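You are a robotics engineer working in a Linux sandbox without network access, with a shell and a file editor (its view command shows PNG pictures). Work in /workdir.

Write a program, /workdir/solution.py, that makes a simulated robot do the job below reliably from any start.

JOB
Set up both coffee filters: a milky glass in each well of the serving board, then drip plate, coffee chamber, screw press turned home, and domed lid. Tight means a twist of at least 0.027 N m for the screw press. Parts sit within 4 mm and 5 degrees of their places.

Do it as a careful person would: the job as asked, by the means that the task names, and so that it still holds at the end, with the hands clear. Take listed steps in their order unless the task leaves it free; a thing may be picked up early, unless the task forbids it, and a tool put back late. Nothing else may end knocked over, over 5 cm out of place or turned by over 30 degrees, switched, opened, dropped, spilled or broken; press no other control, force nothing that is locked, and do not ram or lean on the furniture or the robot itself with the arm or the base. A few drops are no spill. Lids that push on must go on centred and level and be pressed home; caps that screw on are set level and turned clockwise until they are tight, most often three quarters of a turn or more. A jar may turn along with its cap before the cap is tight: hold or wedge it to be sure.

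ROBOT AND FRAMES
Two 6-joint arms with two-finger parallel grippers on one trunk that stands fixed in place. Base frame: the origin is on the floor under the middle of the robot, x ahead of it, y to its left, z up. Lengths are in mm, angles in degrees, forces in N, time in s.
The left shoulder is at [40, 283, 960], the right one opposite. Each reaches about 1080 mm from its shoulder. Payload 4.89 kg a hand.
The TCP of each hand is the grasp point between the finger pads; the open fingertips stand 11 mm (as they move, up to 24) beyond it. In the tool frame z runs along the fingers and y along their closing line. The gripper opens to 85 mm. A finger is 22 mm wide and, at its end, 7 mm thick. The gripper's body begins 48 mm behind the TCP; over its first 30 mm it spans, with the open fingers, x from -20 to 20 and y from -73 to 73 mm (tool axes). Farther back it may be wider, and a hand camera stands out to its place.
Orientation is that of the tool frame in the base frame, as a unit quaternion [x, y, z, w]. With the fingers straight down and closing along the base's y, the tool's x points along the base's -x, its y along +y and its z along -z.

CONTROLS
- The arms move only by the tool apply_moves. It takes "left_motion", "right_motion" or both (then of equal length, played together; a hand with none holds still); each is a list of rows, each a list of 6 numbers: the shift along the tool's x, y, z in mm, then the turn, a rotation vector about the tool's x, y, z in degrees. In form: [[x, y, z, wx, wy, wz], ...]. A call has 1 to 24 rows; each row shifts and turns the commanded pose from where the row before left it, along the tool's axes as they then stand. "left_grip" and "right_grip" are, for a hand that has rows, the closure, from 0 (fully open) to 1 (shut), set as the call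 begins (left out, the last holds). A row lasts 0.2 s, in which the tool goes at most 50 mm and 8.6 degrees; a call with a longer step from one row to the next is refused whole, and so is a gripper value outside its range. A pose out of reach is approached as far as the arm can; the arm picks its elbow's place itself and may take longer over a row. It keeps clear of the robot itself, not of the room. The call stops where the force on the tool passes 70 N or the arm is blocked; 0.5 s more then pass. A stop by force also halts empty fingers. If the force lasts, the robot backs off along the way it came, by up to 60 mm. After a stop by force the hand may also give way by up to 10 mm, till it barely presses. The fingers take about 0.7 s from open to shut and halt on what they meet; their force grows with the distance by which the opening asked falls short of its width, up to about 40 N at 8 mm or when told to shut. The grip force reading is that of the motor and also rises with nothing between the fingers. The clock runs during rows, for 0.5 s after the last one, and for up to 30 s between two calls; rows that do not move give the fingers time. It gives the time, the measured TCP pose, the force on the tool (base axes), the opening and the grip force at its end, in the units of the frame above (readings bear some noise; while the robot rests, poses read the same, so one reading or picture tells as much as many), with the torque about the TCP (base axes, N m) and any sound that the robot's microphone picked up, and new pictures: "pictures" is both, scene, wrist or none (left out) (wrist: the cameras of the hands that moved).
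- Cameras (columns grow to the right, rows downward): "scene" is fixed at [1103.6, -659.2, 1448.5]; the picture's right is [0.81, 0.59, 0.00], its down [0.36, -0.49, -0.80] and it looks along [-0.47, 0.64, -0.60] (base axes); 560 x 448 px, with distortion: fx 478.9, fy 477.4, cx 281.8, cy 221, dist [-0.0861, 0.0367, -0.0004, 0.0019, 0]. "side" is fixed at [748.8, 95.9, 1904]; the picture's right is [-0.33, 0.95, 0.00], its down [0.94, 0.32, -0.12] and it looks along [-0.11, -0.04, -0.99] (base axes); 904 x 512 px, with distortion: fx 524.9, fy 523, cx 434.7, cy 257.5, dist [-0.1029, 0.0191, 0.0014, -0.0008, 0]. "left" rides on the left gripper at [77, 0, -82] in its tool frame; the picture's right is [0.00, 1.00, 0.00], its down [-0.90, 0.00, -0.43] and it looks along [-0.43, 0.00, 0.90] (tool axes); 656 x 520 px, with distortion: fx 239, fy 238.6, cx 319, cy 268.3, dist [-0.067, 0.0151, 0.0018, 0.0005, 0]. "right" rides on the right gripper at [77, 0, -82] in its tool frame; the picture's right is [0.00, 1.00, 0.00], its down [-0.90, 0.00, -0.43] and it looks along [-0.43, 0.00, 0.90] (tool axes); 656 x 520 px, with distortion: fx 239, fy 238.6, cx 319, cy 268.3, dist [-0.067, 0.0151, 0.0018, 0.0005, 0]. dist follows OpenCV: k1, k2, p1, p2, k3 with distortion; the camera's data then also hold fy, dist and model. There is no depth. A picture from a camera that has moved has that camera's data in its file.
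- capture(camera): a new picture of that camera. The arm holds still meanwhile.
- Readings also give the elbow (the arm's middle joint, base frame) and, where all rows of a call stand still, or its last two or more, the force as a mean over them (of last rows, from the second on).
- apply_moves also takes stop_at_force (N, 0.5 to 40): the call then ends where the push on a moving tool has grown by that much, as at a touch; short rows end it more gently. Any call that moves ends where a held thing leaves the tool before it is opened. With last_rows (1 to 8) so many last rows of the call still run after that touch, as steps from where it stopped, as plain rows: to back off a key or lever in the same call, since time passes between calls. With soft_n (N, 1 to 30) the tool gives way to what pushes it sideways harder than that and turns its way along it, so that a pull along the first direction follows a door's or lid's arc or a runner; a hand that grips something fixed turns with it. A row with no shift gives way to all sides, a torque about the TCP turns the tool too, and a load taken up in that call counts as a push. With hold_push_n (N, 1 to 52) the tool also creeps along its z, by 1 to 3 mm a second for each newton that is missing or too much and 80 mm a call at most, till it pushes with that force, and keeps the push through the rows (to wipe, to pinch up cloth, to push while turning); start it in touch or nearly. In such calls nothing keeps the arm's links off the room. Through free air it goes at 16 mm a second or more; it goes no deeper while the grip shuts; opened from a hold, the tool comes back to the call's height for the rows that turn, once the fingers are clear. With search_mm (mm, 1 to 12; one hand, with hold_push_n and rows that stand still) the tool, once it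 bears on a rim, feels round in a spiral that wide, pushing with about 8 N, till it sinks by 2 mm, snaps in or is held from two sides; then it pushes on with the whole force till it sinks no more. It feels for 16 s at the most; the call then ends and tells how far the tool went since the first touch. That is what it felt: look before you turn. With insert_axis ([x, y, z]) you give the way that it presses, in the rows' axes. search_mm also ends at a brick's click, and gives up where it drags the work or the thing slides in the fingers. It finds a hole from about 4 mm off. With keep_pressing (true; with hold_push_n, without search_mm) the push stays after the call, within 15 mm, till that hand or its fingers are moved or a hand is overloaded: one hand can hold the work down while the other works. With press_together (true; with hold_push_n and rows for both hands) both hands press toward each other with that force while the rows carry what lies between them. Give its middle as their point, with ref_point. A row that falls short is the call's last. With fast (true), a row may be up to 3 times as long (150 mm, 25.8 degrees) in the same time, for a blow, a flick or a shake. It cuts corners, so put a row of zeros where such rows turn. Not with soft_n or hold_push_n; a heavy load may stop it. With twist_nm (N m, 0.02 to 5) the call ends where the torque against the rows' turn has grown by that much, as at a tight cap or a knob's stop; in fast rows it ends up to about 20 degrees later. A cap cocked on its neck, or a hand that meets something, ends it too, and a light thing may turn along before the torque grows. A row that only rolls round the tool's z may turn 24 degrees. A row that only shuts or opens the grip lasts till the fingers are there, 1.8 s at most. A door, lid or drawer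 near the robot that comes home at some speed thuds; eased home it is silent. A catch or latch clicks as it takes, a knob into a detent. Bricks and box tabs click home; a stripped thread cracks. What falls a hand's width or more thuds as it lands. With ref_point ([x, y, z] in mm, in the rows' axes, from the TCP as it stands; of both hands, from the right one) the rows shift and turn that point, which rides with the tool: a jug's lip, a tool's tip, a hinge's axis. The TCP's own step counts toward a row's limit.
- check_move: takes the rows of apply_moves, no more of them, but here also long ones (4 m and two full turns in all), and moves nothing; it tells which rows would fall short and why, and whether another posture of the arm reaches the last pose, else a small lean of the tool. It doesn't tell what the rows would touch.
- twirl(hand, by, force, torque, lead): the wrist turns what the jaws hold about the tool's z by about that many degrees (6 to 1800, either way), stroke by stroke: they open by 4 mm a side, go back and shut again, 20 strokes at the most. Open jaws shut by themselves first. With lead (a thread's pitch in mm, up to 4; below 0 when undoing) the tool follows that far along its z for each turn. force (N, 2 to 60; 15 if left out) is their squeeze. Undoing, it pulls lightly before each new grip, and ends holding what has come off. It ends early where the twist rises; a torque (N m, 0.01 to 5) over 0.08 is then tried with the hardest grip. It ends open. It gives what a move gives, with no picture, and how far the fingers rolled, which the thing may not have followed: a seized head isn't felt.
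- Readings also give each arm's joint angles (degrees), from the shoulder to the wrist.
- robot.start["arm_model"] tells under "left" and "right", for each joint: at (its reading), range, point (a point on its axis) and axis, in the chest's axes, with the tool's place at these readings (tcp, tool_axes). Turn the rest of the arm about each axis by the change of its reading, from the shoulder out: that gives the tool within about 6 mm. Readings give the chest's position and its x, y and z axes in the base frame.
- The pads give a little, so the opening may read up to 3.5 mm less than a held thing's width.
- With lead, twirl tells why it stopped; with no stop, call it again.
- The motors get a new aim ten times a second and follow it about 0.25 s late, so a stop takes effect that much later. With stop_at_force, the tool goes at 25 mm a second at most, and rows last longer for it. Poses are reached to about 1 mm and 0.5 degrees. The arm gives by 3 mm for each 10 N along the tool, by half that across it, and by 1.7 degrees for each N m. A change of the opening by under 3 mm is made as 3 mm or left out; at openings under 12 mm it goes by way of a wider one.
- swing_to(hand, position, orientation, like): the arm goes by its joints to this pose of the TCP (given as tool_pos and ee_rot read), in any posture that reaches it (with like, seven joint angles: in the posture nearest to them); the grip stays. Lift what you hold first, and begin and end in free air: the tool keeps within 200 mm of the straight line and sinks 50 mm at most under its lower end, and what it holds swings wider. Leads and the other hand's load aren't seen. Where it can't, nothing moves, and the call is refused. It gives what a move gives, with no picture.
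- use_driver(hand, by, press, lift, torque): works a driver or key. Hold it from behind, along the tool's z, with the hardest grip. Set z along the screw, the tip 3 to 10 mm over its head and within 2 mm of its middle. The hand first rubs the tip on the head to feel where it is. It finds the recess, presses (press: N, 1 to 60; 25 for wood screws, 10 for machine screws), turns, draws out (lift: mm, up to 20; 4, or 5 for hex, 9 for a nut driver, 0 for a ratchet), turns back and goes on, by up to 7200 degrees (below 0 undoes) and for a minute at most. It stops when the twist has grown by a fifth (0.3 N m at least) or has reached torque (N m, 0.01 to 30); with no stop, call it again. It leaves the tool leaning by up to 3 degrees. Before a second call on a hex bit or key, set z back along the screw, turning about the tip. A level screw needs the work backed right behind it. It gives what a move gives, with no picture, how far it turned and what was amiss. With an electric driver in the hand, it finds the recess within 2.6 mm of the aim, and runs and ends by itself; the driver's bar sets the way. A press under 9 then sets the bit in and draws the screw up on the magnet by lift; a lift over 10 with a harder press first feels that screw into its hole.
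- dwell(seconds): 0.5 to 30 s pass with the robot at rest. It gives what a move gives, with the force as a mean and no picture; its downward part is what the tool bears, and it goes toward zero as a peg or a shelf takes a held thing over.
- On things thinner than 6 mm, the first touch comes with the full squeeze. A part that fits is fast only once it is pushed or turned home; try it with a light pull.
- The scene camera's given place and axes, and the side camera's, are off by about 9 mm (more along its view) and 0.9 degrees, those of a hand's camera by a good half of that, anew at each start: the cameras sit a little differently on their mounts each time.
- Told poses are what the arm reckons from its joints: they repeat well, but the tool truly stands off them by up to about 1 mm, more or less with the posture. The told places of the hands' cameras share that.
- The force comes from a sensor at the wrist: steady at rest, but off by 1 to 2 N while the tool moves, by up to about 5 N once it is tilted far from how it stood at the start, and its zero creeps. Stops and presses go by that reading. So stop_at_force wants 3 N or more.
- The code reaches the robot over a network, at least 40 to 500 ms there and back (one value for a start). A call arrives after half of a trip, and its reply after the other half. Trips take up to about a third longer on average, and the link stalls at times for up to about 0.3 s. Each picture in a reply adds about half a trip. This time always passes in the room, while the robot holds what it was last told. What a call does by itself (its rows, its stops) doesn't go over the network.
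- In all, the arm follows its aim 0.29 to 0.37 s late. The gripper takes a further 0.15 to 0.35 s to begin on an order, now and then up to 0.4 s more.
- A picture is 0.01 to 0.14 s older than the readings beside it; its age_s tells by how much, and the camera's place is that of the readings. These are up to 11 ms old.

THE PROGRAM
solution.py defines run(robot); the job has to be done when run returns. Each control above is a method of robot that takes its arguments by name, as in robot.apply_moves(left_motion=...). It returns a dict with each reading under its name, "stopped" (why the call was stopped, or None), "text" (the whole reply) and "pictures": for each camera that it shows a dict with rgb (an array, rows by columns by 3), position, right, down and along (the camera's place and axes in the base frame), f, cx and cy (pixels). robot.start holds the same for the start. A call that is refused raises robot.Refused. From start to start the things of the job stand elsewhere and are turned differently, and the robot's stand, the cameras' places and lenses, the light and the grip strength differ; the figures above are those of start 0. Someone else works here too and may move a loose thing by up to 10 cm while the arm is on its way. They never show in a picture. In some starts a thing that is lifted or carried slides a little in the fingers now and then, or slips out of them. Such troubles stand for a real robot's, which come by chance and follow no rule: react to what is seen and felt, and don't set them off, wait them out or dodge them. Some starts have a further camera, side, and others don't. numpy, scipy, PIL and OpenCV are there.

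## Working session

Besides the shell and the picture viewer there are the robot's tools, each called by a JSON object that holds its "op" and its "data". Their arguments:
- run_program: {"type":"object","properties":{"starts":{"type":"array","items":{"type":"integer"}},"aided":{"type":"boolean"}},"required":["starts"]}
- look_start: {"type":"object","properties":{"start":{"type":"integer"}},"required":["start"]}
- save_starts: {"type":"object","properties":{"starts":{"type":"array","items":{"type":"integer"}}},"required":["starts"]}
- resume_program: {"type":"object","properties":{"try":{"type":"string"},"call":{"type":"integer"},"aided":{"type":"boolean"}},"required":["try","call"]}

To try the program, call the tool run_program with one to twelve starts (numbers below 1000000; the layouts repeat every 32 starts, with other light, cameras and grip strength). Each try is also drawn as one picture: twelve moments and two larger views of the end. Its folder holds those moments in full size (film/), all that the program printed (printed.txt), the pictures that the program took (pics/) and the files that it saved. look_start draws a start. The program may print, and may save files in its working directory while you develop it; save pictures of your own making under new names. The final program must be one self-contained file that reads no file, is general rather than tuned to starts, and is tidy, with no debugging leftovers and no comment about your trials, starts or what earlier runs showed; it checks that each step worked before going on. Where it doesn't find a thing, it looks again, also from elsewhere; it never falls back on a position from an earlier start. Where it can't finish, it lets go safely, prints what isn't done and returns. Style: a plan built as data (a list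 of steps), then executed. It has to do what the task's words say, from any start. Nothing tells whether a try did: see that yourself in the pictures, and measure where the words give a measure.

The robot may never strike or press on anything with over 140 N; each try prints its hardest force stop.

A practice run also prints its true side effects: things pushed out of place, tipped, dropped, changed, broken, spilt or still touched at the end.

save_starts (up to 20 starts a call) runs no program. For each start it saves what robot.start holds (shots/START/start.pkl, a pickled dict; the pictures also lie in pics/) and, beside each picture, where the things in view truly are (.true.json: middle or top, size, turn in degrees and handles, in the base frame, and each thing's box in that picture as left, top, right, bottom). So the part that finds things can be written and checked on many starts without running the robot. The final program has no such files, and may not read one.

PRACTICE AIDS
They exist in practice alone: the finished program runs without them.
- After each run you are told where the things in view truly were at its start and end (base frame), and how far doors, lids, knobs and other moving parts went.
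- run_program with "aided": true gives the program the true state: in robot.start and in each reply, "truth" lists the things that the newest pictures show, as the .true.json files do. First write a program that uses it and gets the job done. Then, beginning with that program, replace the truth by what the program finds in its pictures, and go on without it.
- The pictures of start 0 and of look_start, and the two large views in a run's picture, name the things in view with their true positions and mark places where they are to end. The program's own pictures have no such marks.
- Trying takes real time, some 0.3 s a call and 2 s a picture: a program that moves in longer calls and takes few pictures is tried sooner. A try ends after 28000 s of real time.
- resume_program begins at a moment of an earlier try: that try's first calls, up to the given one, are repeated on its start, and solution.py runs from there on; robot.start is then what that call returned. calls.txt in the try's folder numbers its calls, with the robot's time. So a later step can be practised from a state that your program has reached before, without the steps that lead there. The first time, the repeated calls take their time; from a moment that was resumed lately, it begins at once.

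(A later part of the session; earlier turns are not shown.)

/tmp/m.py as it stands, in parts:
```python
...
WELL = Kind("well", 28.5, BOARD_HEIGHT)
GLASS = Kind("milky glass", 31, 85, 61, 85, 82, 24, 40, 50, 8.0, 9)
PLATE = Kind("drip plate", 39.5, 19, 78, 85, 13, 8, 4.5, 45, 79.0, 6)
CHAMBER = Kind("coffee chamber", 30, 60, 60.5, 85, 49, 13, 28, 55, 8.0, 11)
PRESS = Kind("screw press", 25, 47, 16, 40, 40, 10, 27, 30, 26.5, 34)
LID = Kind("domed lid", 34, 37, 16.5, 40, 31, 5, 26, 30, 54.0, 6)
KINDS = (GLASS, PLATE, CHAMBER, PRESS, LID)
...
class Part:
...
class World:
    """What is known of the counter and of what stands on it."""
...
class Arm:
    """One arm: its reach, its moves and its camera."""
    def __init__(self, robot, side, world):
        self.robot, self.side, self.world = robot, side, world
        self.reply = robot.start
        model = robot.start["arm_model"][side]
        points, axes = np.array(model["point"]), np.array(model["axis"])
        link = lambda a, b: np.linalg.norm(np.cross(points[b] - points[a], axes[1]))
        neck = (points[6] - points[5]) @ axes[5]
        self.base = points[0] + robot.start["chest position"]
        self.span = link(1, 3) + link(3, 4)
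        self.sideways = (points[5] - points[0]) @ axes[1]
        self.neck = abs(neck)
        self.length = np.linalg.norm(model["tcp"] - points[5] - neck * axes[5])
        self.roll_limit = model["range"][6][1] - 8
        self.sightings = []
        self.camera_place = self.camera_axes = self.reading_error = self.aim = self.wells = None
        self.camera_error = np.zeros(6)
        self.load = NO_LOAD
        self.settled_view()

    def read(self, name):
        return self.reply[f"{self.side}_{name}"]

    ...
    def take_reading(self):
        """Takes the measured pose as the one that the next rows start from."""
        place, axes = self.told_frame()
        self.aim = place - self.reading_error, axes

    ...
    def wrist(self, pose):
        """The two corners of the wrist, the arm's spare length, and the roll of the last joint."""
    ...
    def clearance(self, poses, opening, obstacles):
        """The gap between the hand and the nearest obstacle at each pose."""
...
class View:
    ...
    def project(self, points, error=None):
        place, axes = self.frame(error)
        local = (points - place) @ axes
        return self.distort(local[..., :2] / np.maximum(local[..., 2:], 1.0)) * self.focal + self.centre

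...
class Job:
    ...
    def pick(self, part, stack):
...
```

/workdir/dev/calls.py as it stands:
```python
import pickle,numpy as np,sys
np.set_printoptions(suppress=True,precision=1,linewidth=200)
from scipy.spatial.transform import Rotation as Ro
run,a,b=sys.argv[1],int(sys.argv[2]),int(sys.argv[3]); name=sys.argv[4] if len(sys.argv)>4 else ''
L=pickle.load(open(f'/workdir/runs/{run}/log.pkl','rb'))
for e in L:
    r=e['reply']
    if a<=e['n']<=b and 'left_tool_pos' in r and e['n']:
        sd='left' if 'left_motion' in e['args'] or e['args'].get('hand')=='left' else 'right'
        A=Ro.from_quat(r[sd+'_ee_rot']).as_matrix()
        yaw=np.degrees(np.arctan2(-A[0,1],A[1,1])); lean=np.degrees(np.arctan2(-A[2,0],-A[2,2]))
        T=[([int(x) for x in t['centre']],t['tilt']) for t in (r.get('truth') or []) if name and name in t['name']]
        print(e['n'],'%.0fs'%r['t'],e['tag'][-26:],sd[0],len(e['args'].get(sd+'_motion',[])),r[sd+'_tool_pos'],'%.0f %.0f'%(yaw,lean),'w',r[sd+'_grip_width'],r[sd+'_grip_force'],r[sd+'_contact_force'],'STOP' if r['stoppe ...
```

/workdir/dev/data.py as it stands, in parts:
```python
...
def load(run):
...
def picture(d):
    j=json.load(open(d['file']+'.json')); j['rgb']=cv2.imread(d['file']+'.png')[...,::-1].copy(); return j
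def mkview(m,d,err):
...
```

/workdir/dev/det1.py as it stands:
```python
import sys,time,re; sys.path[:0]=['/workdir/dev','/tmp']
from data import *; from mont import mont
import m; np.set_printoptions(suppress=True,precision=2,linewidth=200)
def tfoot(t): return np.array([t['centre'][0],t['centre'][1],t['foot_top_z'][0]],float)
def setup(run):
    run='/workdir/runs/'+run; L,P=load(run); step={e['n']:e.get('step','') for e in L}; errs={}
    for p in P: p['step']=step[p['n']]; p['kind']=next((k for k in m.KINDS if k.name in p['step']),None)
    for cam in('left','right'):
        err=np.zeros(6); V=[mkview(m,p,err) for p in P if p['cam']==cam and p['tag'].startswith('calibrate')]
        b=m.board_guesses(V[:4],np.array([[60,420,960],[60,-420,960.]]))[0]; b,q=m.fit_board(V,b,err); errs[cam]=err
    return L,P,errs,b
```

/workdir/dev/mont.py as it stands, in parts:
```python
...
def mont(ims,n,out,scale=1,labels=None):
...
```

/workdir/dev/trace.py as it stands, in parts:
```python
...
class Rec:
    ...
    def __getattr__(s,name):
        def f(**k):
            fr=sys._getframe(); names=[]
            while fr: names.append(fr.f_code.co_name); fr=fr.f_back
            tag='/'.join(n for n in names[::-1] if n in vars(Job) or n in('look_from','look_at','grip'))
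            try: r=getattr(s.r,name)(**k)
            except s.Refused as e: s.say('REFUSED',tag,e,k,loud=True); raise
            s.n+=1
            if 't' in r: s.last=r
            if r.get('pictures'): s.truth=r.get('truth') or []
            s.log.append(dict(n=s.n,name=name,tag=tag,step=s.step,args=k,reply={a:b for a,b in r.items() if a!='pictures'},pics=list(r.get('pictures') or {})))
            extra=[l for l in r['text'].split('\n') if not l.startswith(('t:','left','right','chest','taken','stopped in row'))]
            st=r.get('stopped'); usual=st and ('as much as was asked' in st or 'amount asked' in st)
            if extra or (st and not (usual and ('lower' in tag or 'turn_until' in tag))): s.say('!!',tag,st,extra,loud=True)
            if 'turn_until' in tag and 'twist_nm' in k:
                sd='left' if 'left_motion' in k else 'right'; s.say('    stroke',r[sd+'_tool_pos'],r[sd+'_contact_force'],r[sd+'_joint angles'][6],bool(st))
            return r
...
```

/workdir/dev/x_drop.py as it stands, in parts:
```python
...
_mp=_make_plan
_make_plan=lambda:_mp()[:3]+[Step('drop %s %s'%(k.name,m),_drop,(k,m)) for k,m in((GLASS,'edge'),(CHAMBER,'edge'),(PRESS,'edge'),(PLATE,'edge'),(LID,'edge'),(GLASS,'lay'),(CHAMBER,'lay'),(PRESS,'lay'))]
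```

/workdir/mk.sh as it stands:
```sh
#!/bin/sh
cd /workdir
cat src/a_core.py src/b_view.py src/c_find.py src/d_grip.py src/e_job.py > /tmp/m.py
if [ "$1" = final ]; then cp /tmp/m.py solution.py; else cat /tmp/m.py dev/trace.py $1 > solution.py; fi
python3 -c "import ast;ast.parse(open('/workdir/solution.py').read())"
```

{"op": "run_program", "data": {"starts": [0,1,2,3], "aided": true}}

```text
start 0: the program crashed; ended at 133 s after 31 calls; force stops 0; side effects: none; picture: runs/021_start0/film.png
truly, at the start (base frame, mm): milky glass middle [752.0, 178.0, 842.0], turned -2.0 degrees; drip plate middle [885.0, 375.0, 809.0], turned 99.0 degrees; coffee chamber middle [722.0, 335.0, 830.0], turned -16.0 degrees; domed lid middle [899.0, 199.0, 818.0], turned 177.0 degrees; milky glass middle [715.0, -110.0, 842.0], turned -57.0 degrees; drip plate middle [834.0, -310.0, 809.0], turned 38.0 degrees; coffee chamber middle [704.0, -320.0, 830.0], turned -93.0 degrees; domed lid middle [709.0, -213.0, 818.0], turned 77.0 degrees; screw press middle [740.0, -4.0, 823.0], turned 11.0 degrees; screw press middle [753.0, 88.0, 823.0], turned 11.0 degrees; serving board middle [855.0, -10.0, 809.0], turned -90.0 degrees
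truly, at the end (base frame, mm): milky glass middle [811.0, 179.0, 829.0], turned 0.0 degrees; drip plate middle [885.0, 375.0, 809.0], turned 99.0 degrees; coffee chamber middle [722.0, 335.0, 830.0], turned -16.0 degrees; domed lid middle [899.0, 199.0, 818.0], turned 177.0 degrees; milky glass middle [715.0, -110.0, 842.0], turned -57.0 degrees; drip plate middle [834.0, -310.0, 809.0], turned 38.0 degrees; coffee chamber middle [704.0, -320.0, 830.0], turned -93.0 degrees; domed lid middle [709.0, -213.0, 818.0], turned 77.0 degrees; screw press middle [740.0, -4.0, 823.0], turned 11.0 degrees; screw press middle [753.0, 88.0, 823.0], turned 11.0 degrees; serving board middle [855.0, -10.0, 809.0], turned -90.0 degrees; lime half middle [1009.0, 110.0, 820.0], turned -90.0 degrees; lime half middle [1040.0, 77.0, 821.0], turned 0.0 degrees; lime plate middle [1040.0, 110.0, 812.0], turned -90.0 degrees; utensil drawer middle [853.0, -30.0, 689.0], slid to 0.0 (shut 0.0, open 315.0); mixing bowl middle [1050.0, -80.0, 827.0], turned -90.0 degrees
truly, parts that move: utensil drawer slides from 0 (shut) to 315 (open) mm: 0 at the start, 0 to 0 on the way, 0 at the end; spoon drawer slides from 0 (shut) to 315 (open) mm: 0 at the start, 0 to 0 on the way, 0 at the end
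 31   133s dropped milky glass edge [813.1  96.4 799.6] [811.0, 179.0, 829.0] 87
Traceback (most recent call last):
  File "solution.py", line 1473, in run
    try: _run(R)
         ~~~~^^^
  File "solution.py", line 1376, in run
    step.action(job, *step.arguments)
    ~~~~~~~~~~~^^^^^^^^^^^^^^^^^^^^^^
  File "solution.py", line 1466, in act
    R.step=s.title; R.say('==',s.title); t=_time.process_time(); s.action(job,*a); R.say('   cpu',_time.process_time()-t)
                                                                 ~~~~~~~~^^^^^^^^
  File "solution.py", line 1482, in _drop
    try: job.pick(part,job.world.stacks[0])
         ~~~~~~~~^^^^^^^^^^^^^^^^^^^^^^^^^^
  File "solution.py", line 1155, in pick
    grip = best_grip(self.arms, part, stack)
  File "solution.py", line 838, in best_grip
    set_costs = setting_poses(arm, kind, stack, offset, lean)[1]
                ~~~~~~~~~~~~~^^^^^^^^^^^^^^^^^^^^^^^^^^^^^^^^
  File "solution.py", line 813, in setting_poses
    seat = stack[GOES_ON[kind]].foot + kind.rise * UP
           ~~~~~^^^^^^^^^^^^^^^
KeyError: Kind(name='drip plate', radius=39.5, height=19, width=78, opening=85, hold=13, bite=8, floor=4.5, max_lean=45, rise=79.0, lip=6)

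start 1: the program crashed; ended at 126 s after 31 calls; force stops 0; side effects: none; picture: runs/021_start1/film.png
truly, at the start (base frame, mm): milky glass middle [807.0, -146.0, 842.0], turned 22.0 degrees; drip plate middle [947.0, -36.0, 809.0], turned -16.0 degrees; coffee chamber middle [1026.0, -167.0, 830.0], turned 34.0 degrees; domed lid middle [740.0, -26.0, 818.0], turned 170.0 degrees; milky glass middle [448.0, -186.0, 842.0], turned 104.0 degrees; drip plate middle [332.0, -175.0, 809.0], turned 171.0 degrees; coffee chamber middle [347.0, -48.0, 830.0], turned -14.0 degrees; domed lid middle [478.0, -78.0, 818.0], turned 80.0 degrees; screw press middle [896.0, -199.0, 823.0], turned 18.0 degrees; screw press middle [643.0, -42.0, 823.0], turned -42.0 degrees; mixing bowl middle [570.0, -350.0, 827.0], turned -180.0 degrees; pork piece middle [417.0, -349.0, 825.0], turned 90.0 degrees; pork piece middle [390.0, -378.0, 824.0], turned 0.0 degrees; pork bowl middle [390.0, -350.0, 833.0], turned -180.0 degrees; lime half middle [728.0, -340.0, 821.0], turned -90.0 degrees; lime half middle [760.0, -371.0, 820.0], turned 0.0 degrees
truly, at the end (base frame, mm): milky glass middle [825.0, -159.0, 829.0], turned 82.0 degrees; drip plate middle [947.0, -36.0, 809.0], turned -16.0 degrees; coffee chamber middle [1026.0, -167.0, 830.0], turned 34.0 degrees; domed lid middle [740.0, -26.0, 818.0], turned 170.0 degrees; milky glass middle [448.0, -186.0, 842.0], turned 104.0 degrees; drip plate middle [332.0, -175.0, 809.0], turned 171.0 degrees; coffee chamber middle [347.0, -48.0, 830.0], turned -14.0 degrees; domed lid middle [478.0, -78.0, 818.0], turned 80.0 degrees; screw press middle [896.0, -199.0, 823.0], turned 18.0 degrees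; screw press middle [643.0, -42.0, 823.0], turned -42.0 degrees; lime half middle [760.0, -309.0, 820.0], turned -180.0 degrees; lime half middle [728.0, -340.0, 821.0], turned -90.0 degrees; lime half middle [792.0, -340.0, 821.0], turned 90.0 degrees; serving board middle [640.0, -155.0, 809.0], turned -180.0 degrees; lime plate middle [760.0, -340.0, 812.0], turned -180.0 degrees; lime half middle [760.0, -371.0, 820.0], turned 0.0 degrees
truly, parts that move: utensil drawer slides from 0 (shut) to 315 (open) mm: 0 at the start, 0 to 0 on the way, 0 at the end
 31   126s dropped milky glass edge [ 749.4 -157.7  800.3] [825.0, -159.0, 829.0] 87
Traceback (most recent call last):
  File "solution.py", line 1473, in run
    try: _run(R)
         ~~~~^^^
  File "solution.py", line 1376, in run
    step.action(job, *step.arguments)
    ~~~~~~~~~~~^^^^^^^^^^^^^^^^^^^^^^
  File "solution.py", line 1466, in act
    R.step=s.title; R.say('==',s.title); t=_time.process_time(); s.action(job,*a); R.say('   cpu',_time.process_time()-t)
                                                                 ~~~~~~~~^^^^^^^^
  File "solution.py", line 1482, in _drop
    try: job.pick(part,job.world.stacks[0])
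         ~~~~~~~~^^^^^^^^^^^^^^^^^^^^^^^^^^
  File "solution.py", line 1155, in pick
    grip = best_grip(self.arms, part, stack)
  File "solution.py", line 838, in best_grip
    set_costs = setting_poses(arm, kind, stack, offset, lean)[1]
                ~~~~~~~~~~~~~^^^^^^^^^^^^^^^^^^^^^^^^^^^^^^^^
  File "solution.py", line 813, in setting_poses
    seat = stack[GOES_ON[kind]].foot + kind.rise * UP
           ~~~~~^^^^^^^^^^^^^^^
KeyError: Kind(name='drip plate', radius=39.5, height=19, width=78, opening=85, hold=13, bite=8, floor=4.5, max_lean=45, rise=79.0, lip=6)

start 2: the program crashed; ended at 130 s after 31 calls; force stops 0; side effects: none; picture: runs/021_start2/film.png
truly, at the start (base frame, mm): milky glass middle [892.0, 227.0, 842.0], turned -102.0 degrees; drip plate middle [824.0, 347.0, 809.0], turned 61.0 degrees; coffee chamber middle [708.0, 349.0, 830.0], turned 28.0 degrees; domed lid middle [718.0, 133.0, 818.0], turned -56.0 degrees; milky glass middle [891.0, -202.0, 842.0], turned -100.0 degrees; drip plate middle [888.0, -325.0, 809.0], turned 170.0 degrees; coffee chamber middle [725.0, -310.0, 830.0], turned 151.0 degrees; domed lid middle [792.0, -175.0, 818.0], turned -162.0 degrees; screw press middle [712.0, -52.0, 823.0], turned -160.0 degrees; screw press middle [729.0, 31.0, 823.0], turned 96.0 degrees; serving board middle [855.0, -10.0, 809.0], turned -90.0 degrees
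truly, at the end (base frame, mm): milky glass middle [892.0, 227.0, 842.0], turned -102.0 degrees; drip plate middle [824.0, 347.0, 809.0], turned 61.0 degrees; coffee chamber middle [708.0, 349.0, 830.0], turned 28.0 degrees; domed lid middle [718.0, 133.0, 818.0], turned -56.0 degrees; milky glass middle [878.0, -198.0, 829.0], turned -117.0 degrees; drip plate middle [888.0, -325.0, 809.0], turned 170.0 degrees; coffee chamber middle [725.0, -310.0, 830.0], turned 151.0 degrees; domed lid middle [792.0, -175.0, 818.0], turned -162.0 degrees; screw press middle [712.0, -52.0, 823.0], turned -160.0 degrees; screw press middle [729.0, 31.0, 823.0], turned 96.0 degrees; pork piece middle [1022.0, -260.0, 824.0], turned -90.0 degrees; pork piece middle [1049.0, -234.0, 825.0], turned 180.0 degrees; serving board middle [855.0, -10.0, 809.0], turned -90.0 degrees; pork bowl middle [1050.0, -260.0, 833.0], turned -90.0 degrees; pork piece middle [1050.0, -289.0, 824.0], turned 0.0 degrees; mixing bowl middle [1050.0, -80.0, 827.0], turned -90.0 degrees
truly, parts that move: utensil drawer slides from 0 (shut) to 315 (open) mm: 0 at the start, 0 to 0 on the way, 0 at the end
 31   130s dropped milky glass edge [ 882.1 -120.7  799.5] [878.0, -198.0, 829.0] 87
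Traceback (most recent call last):
  File "solution.py", line 1473, in run
    try: _run(R)
         ~~~~^^^
  File "solution.py", line 1376, in run
    step.action(job, *step.arguments)
    ~~~~~~~~~~~^^^^^^^^^^^^^^^^^^^^^^
  File "solution.py", line 1466, in act
    R.step=s.title; R.say('==',s.title); t=_time.process_time(); s.action(job,*a); R.say('   cpu',_time.process_time()-t)
                                                                 ~~~~~~~~^^^^^^^^
  File "solution.py", line 1482, in _drop
    try: job.pick(part,job.world.stacks[0])
         ~~~~~~~~^^^^^^^^^^^^^^^^^^^^^^^^^^
  File "solution.py", line 1155, in pick
    grip = best_grip(self.arms, part, stack)
  File "solution.py", line 838, in best_grip
    set_costs = setting_poses(arm, kind, stack, offset, lean)[1]
                ~~~~~~~~~~~~~^^^^^^^^^^^^^^^^^^^^^^^^^^^^^^^^
  File "solution.py", line 813, in setting_poses
    seat = stack[GOES_ON[kind]].foot + kind.rise * UP
           ~~~~~^^^^^^^^^^^^^^^
KeyError: Kind(name='drip plate', radius=39.5, height=19, width=78, opening=85, hold=13, bite=8, floor=4.5, max_lean=45, rise=79.0, lip=6)

start 3: the program crashed; ended at 128 s after 31 calls; force stops 0; side effects: none; picture: runs/021_start3/film.png
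truly, at the start (base frame, mm): milky glass middle [845.0, 185.0, 842.0], turned -64.0 degrees; drip plate middle [868.0, 319.0, 809.0], turned -162.0 degrees; coffee chamber middle [718.0, 372.0, 830.0], turned 16.0 degrees; domed lid middle [725.0, 160.0, 818.0], turned 133.0 degrees; milky glass middle [835.0, -169.0, 842.0], turned -93.0 degrees; drip plate middle [899.0, -272.0, 809.0], turned -78.0 degrees; coffee chamber middle [726.0, -338.0, 830.0], turned 83.0 degrees; domed lid middle [740.0, -203.0, 818.0], turned -158.0 degrees; screw press middle [706.0, 15.0, 823.0], turned -97.0 degrees; screw press middle [700.0, -91.0, 823.0], turned -43.0 degrees; juice glass middle [1000.0, 265.0, 848.0], turned -90.0 degrees
truly, at the end (base frame, mm): milky glass middle [877.0, 178.0, 829.0], turned -11.0 degrees; drip plate middle [868.0, 319.0, 809.0], turned -162.0 degrees; coffee chamber middle [718.0, 372.0, 830.0], turned 16.0 degrees; domed lid middle [725.0, 160.0, 818.0], turned 133.0 degrees; milky glass middle [835.0, -169.0, 842.0], turned -93.0 degrees; drip plate middle [899.0, -272.0, 809.0], turned -78.0 degrees; coffee chamber middle [726.0, -338.0, 830.0], turned 83.0 degrees; domed lid middle [740.0, -203.0, 818.0], turned -158.0 degrees; screw press middle [706.0, 15.0, 823.0], turned -97.0 degrees; screw press middle [700.0, -91.0, 823.0], turned -43.0 degrees; serving board middle [855.0, -10.0, 809.0], turned -90.0 degrees; lime half middle [1009.0, 110.0, 820.0], turned -90.0 degrees; lime half middle [1040.0, 77.0, 821.0], turned 0.0 degrees; lime plate middle [1040.0, 110.0, 812.0], turned -90.0 degrees; lime half middle [1040.0, 142.0, 821.0], turned 180.0 degrees; mixing bowl middle [1050.0, -80.0, 827.0], turned -90.0 degrees
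truly, parts that move: utensil drawer slides from 0 (shut) to 315 (open) mm: 0 at the start, 0 to 0 on the way, 0 at the end; spoon drawer slides from 0 (shut) to 315 (open) mm: 0 at the start, 0 to 0 on the way, 0 at the end
 20   102s   MOVED milky glass [844.9 185.8 799.5] [890.  221.2 799.5] err [1.  1.2 0. ] tilt 0
 20   102s   reach False left cost 18.40 [891.2 220.7 876.5 -22.2  15. ]
 31   128s dropped milky glass edge [876.7 100.8 799.5] [877.0, 178.0, 829.0] 87
Traceback (most recent call last):
  File "solution.py", line 1473, in run
    try: _run(R)
         ~~~~^^^
  File "solution.py", line 1376, in run
    step.action(job, *step.arguments)
    ~~~~~~~~~~~^^^^^^^^^^^^^^^^^^^^^^
  File "solution.py", line 1466, in act
    R.step=s.title; R.say('==',s.title); t=_time.process_time(); s.action(job,*a); R.say('   cpu',_time.process_time()-t)
                                                                 ~~~~~~~~^^^^^^^^
  File "solution.py", line 1482, in _drop
    try: job.pick(part,job.world.stacks[0])
         ~~~~~~~~^^^^^^^^^^^^^^^^^^^^^^^^^^
  File "solution.py", line 1155, in pick
    grip = best_grip(self.arms, part, stack)
  File "solution.py", line 838, in best_grip
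    set_costs = setting_poses(arm, kind, stack, offset, lean)[1]
                ~~~~~~~~~~~~~^^^^^^^^^^^^^^^^^^^^^^^^^^^^^^^^
  File "solution.py", line 813, in setting_poses
    seat = stack[GOES_ON[kind]].foot + kind.rise * UP
           ~~~~~^^^^^^^^^^^^^^^
KeyError: Kind(name='drip plate', radius=39.5, height=19, width=78, opening=85, hold=13, bite=8, floor=4.5, max_lean=45, rise=79.0, lip=6)
```

```bash
cd /workdir; python3 - <<'E'
s=open('dev/x_drop.py').read()
s=s.replace("    try: job.pick(part,job.world.stacks[0])","    st=dict(job.world.stacks[0]); st.update({k:Part(k,st[WELL].foot) for k in KINDS})\n    try: job.pick(part,st)")
s=s.replace("((GLASS,'edge'),(CHAMBER,'edge'),(PRESS,'edge'),(PLATE,'edge'),(LID,'edge'),(GLASS,'lay'),(CHAMBER,'lay'),(PRESS,'lay'))","((PRESS,'edge'),(CHAMBER,'edge'),(PLATE,'edge'),(LID,'edge'),(CHAMBER,'lay'),(PRESS,'lay'),(GLASS,'lay'))")
open('dev/x_drop.py','w').write(s)
E
./mk.sh dev/x_drop.py
```

```text
(no output)
```

{"op": "run_program", "data": {"starts": [4,5,6], "aided": true}}

```text
start 4: the program ran to its end; ended at 222 s after 61 calls; force stops 0; side effects: none; picture: runs/022_start4/film.png
truly, at the start (base frame, mm): milky glass middle [877.0, 173.0, 842.0], turned -33.0 degrees; drip plate middle [845.0, 307.0, 809.0], turned -122.0 degrees; coffee chamber middle [733.0, 327.0, 830.0], turned 116.0 degrees; domed lid middle [694.0, 200.0, 818.0], turned 59.0 degrees; milky glass middle [858.0, -190.0, 842.0], turned 91.0 degrees; drip plate middle [897.0, -298.0, 809.0], turned -29.0 degrees; coffee chamber middle [739.0, -318.0, 830.0], turned -106.0 degrees; domed lid middle [768.0, -183.0, 818.0], turned 10.0 degrees; screw press middle [731.0, 96.0, 823.0], turned 9.0 degrees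; screw press middle [716.0, -4.0, 823.0], turned 131.0 degrees; serving board middle [855.0, -10.0, 809.0], turned -90.0 degrees
truly, at the end (base frame, mm): milky glass middle [759.0, 176.0, 828.0], turned 135.0 degrees; drip plate middle [845.0, 307.0, 809.0], turned -122.0 degrees; coffee chamber middle [733.0, 327.0, 830.0], turned 116.0 degrees; domed lid middle [692.0, 202.0, 818.0], turned 58.0 degrees; milky glass middle [858.0, -190.0, 842.0], turned 91.0 degrees; drip plate middle [897.0, -298.0, 809.0], turned -29.0 degrees; coffee chamber middle [817.0, -138.0, 840.0], turned -84.0 degrees; domed lid middle [764.0, -188.0, 818.0], turned 9.0 degrees; screw press middle [771.0, 83.0, 823.0], turned 8.0 degrees; screw press middle [716.0, -4.0, 823.0], turned 131.0 degrees
truly, parts that move: utensil drawer slides from 0 (shut) to 315 (open) mm: 0 at the start, 0 to 0 on the way, 0 at the end; spoon drawer slides from 0 (shut) to 315 (open) mm: 0 at the start, 0 to 0 on the way, 0 at the end
 22   117s    again screw press None [731.3  97.4 799.1] err [-19.7 -45.6  -0.4] tilt 0
 23   119s   reach False right cost 0.24 [731.3  97.4 853.5  28.5   0. ]
 24   121s   MOVED screw press [731.3  97.4 799.1] [750.9 144.2 799.1] err [-0.1  1.2 -0.4] tilt 0
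 24   121s   reach False right cost 0.24 [751.  144.3 853.5  28.5   0. ]
 35   149s dropped screw press edge [806.7  99.4 799.1] [792.0, 102.0, 833.0] 43
 46   179s dropped coffee chamber edge [ 821.7 -118.7  799.1] [817.0, -138.0, 840.0] 30
 46   179s skip no hand has the reach and the room to carry it there
 46   179s skip no hand has the reach and the room to carry it there
 46   179s skip no hand has the reach and the room to carry it there
 46   179s skip no hand has the reach and the room to carry it there
 60   217s dropped milky glass lay [870.  161.7 799.1] [759.0, 176.0, 828.0] 87
Both filters are set up.

start 5: the program ran to its end; ended at 169 s after 44 calls; force stops 0; side effects: none; picture: runs/022_start5/film.png
truly, at the start (base frame, mm): milky glass middle [846.0, -149.0, 842.0], turned -87.0 degrees; drip plate middle [983.0, -100.0, 809.0], turned -131.0 degrees; coffee chamber middle [970.0, 16.0, 830.0], turned 62.0 degrees; domed lid middle [874.0, 22.0, 818.0], turned 176.0 degrees; milky glass middle [524.0, -101.0, 842.0], turned -156.0 degrees; drip plate middle [407.0, -144.0, 809.0], turned -51.0 degrees; coffee chamber middle [379.0, -26.0, 830.0], turned -22.0 degrees; domed lid middle [564.0, 46.0, 818.0], turned -22.0 degrees; screw press middle [762.0, -4.0, 823.0], turned 67.0 degrees; screw press middle [679.0, 43.0, 823.0], turned -98.0 degrees; mixing bowl middle [620.0, -300.0, 827.0], turned -180.0 degrees; pork piece middle [467.0, -299.0, 825.0], turned 90.0 degrees; pork bowl middle [440.0, -300.0, 833.0], turned -180.0 degrees; pork piece middle [440.0, -272.0, 824.0], turned -180.0 degrees; pork piece middle [440.0, -328.0, 824.0], turned 0.0 degrees; pork piece middle [412.0, -300.0, 824.0], turned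 -90.0 degrees
truly, at the end (base frame, mm): milky glass middle [846.0, -149.0, 842.0], turned -87.0 degrees; drip plate middle [983.0, -100.0, 809.0], turned -131.0 degrees; coffee chamber middle [627.0, -86.0, 848.0], turned -150.0 degrees; domed lid middle [874.0, 22.0, 818.0], turned 176.0 degrees; milky glass middle [524.0, -101.0, 842.0], turned -156.0 degrees; drip plate middle [407.0, -144.0, 809.0], turned -51.0 degrees; coffee chamber middle [379.0, -26.0, 830.0], turned -22.0 degrees; domed lid middle [564.0, 46.0, 818.0], turned -22.0 degrees; screw press middle [759.0, -5.0, 815.0], turned -51.0 degrees; screw press middle [679.0, 43.0, 823.0], turned -98.0 degrees; pork piece middle [440.0, -328.0, 824.0], turned 0.0 degrees; pork bowl middle [440.0, -300.0, 833.0], turned -180.0 degrees; pork piece middle [412.0, -300.0, 824.0], turned -90.0 degrees; pork piece middle [467.0, -299.0, 825.0], turned 90.0 degrees; pork piece middle [440.0, -272.0, 824.0], turned -180.0 degrees; mixing bowl middle [620.0, -300.0, 827.0], turned -180.0 degrees
truly, parts that move: utensil drawer slides from 0 (shut) to 315 (open) mm: 0 at the start, 0 to 0 on the way, 0 at the end
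 30   128s dropped screw press edge [751.1 -56.5 799.8] [759.0, -5.0, 815.0] 109
 43   164s dropped coffee chamber edge [616.4 -93.3 799.8] [627.0, -86.0, 848.0] 0
 43   164s skip no hand has the reach and the room to carry it there
 43   164s skip no hand has the reach and the room to carry it there
 43   164s skip no hand has the reach and the room to carry it there
 43   164s skip no hand has the reach and the room to carry it there
 43   164s skip no hand has the reach and the room to carry it there
Both filters are set up.

start 6: the program ran to its end; ended at 259 s after 80 calls; force stops 0; side effects: none; picture: runs/022_start6/film.png
truly, at the start (base frame, mm): milky glass middle [831.0, 122.0, 842.0], turned -132.0 degrees; drip plate middle [804.0, 244.0, 809.0], turned 173.0 degrees; coffee chamber middle [819.0, 381.0, 830.0], turned 12.0 degrees; domed lid middle [693.0, 202.0, 818.0], turned -11.0 degrees; milky glass middle [748.0, -220.0, 842.0], turned 174.0 degrees; drip plate middle [826.0, -352.0, 809.0], turned -123.0 degrees; coffee chamber middle [708.0, -375.0, 830.0], turned -114.0 degrees; domed lid middle [649.0, -263.0, 818.0], turned 131.0 degrees; screw press middle [696.0, 9.0, 823.0], turned 45.0 degrees; screw press middle [684.0, -108.0, 823.0], turned 162.0 degrees; serving board middle [805.0, -60.0, 809.0], turned -90.0 degrees
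truly, at the end (base frame, mm): milky glass middle [809.0, 123.0, 829.0], turned -95.0 degrees; drip plate middle [874.0, -68.0, 819.0], turned 150.0 degrees; coffee chamber middle [819.0, 381.0, 830.0], turned 12.0 degrees; domed lid middle [693.0, 202.0, 818.0], turned -11.0 degrees; milky glass middle [747.0, -224.0, 842.0], turned 174.0 degrees; drip plate middle [826.0, -352.0, 809.0], turned -123.0 degrees; coffee chamber middle [682.0, -353.0, 830.0], turned -114.0 degrees; domed lid middle [765.0, -171.0, 830.0], turned 160.0 degrees; screw press middle [702.0, -35.0, 815.0], turned -118.0 degrees; screw press middle [698.0, -125.0, 823.0], turned 168.0 degrees
truly, parts that move: utensil drawer slides from 0 (shut) to 315 (open) mm: 0 at the start, 0 to 0 on the way, 0 at the end
 31   131s dropped screw press edge [756.3  -2.6 799.3] [700.0, -36.0, 815.0] 109
 36   145s !!  stopped in row 8 (right hand): the held thing left the tool; the commanded pose is now the measured one []
 42   158s dropped coffee chamber edge [ 736.8 -288.7  799.3] [721.0, -299.0, 830.0] 0
 54   188s dropped drip plate edge [855.9 -69.  799.3] [874.0, -68.0, 819.0] 24
 60   207s !!  stopped in row 14 (right hand): the held thing left the tool; the commanded pose is now the measured one []
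 66   220s dropped domed lid edge [ 755.7 -163.7  799.3] [765.0, -171.0, 830.0] 103
 66   220s skip no hand has the reach and the room to carry it there
 66   220s skip no hand has the reach and the room to carry it there
 73   240s !!  None ['the right forearm leant on something, up to 49 N', 'hardest press of base, trunk or arm so far: 36 N']
 74   243s !! grip None ['hardest press of base, trunk or arm so far: 36 N']
 75   245s !!  None ['hardest press of base, trunk or arm so far: 36 N']
 76   248s !! look_at/look_from None ['hardest press of base, trunk or arm so far: 36 N']
 77   250s !! look_at/look_from None ['hardest press of base, trunk or arm so far: 36 N']
 78   252s !! look_at/look_from None ['hardest press of base, trunk or arm so far: 36 N']
 79   254s !! look_at/look_from None ['hardest press of base, trunk or arm so far: 36 N']
 79   254s dropped milky glass lay [892.4 140.2 799.3] [809.0, 123.0, 829.0] 87
Both filters are set up.
 80   258s !! clear_hands/park None ['hardest press of base, trunk or arm so far: 36 N']
```

```bash
cd /workdir; python3 dev/calls.py 022_start6 70 75; cat > /tmp/q6.py <<'E'
import sys; sys.path[:0]=['/workdir/dev']
from det1 import *
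from scipy.spatial.transform import Rotation as Ro
L,P=load('runs/022_start6')
class Rb: pass
rb=Rb(); rb.start=dict(L[0]['reply'],pictures={p['cam']:picture(p) for p in P if p['n']==0})
w=m.World(top=800); arm=m.Arm(rb,'right',w)
for n in(72,73,74):
    arm.reply=L[n]['reply']; arm.take_reading(); p=arm.pose
    print(n,p,[np.round(x) for x in arm.wrist(p)],arm.read('elbow'),arm.read('joint angles'),arm.clearance(p[None],60,[]))
print(arm.base,arm.span,arm.length,arm.neck,arm.sideways,rb.start['arm_model']['right']['range'])
ims=[];lab=[]
for run in ['019_start9','021_start0','021_start1','021_start2','021_start3','022_start4','022_start5','022_start6']:
    L,P=load('runs/'+run); done=set()
    for p in P:
        if p['tag'].endswith('look_at/look_from') and p['n']>20:
            v=mkview(m,p,np.zeros(6))
            for t in p['truth']:
                if t['name'] in [k.name for k in m.KINDS] and t['tilt']>10 and (t['name'],t['tilt']//8) not in done:
                    c=v.project(np.array(t['centre'])[None])[0].astype(int)
                    if 70<c[0]<580 and 70<c[1]<260:
                        done.add((t['name'],t['tilt']//8)); ims.append(v.rgb[c[1]-60:c[1]+60,c[0]-60:c[0]+60]); lab.append('%s %d %d'%(run[2:].replace('start',''),p['n'],t['tilt']))
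mont(ims,6,'v/a.png',2,lab)
E
python3 /tmp/q6.py
```

```text
70 232s pick/grip r 1 [832.8, 123.6, 876.8] 42 15 w 60.8 44.7 [1.6, -0.1, 0.2]  []
71 235s  r 6 [832.6, 123.5, 936.6] 42 15 w 60.8 44.0 [1.9, -0.8, -2.7]  
72 238s  r 11 [831.9, 123.3, 936.7] 16 70 w 60.8 44.7 [5.6, -5.4, -2.6]  
73 240s  r 6 [831.4, 124.5, 882.5] 16 70 w 60.8 44.8 [6.0, -4.8, -2.9]  
74 243s grip r 1 [832.5, 123.7, 881.9] 16 70 w 84.8 0.1 [5.4, -5.3, -1.3]  
75 245s  r 6 [832.2, 123.6, 952.2] 16 70 w 84.8 0.1 [5.8, -5.1, -1.2]  
72 [831.9  123.3  936.7   16.15  70.2 ] [array([ 613.,   60., 1019.]), array([651., -73., 925.]), np.float64(131.0), np.float64(-5.0)] [379.1, -225.0, 1163.0] [30.4, 61.5, 0.0, 65.9, 197.0, 103.3, 5.0] [62.97]
73 [831.4  124.5  882.5   16.24  70.03] [array([613.,  61., 965.]), array([651., -72., 872.]), np.float64(126.0), np.float64(-5.0)] [393.1, -216.0, 1129.0] [30.5, 66.6, 0.0, 64.5, 200.6, 103.3, 5.1] [9.53]
74 [832.5  123.7  881.9   16.18  70.18] [array([614.,  60., 964.]), array([652., -73., 870.]), np.float64(125.0), np.float64(-5.0)] [393.0, -216.9, 1128.0] [30.4, 66.7, 0.0, 64.4, 200.7, 103.3, 4.9] [8.27]
[  59.9 -420.4  960. ] 817.1270670841138 241.95001647038802 99.95193000000002 133.96989 [[-170.0, 170.0], [-95.0, 112.0], [0.0, 0.0], [2.0, 164.0], [-66.0, 273.0], [-170.0, 170.0], [-175.0, 175.0]]
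```

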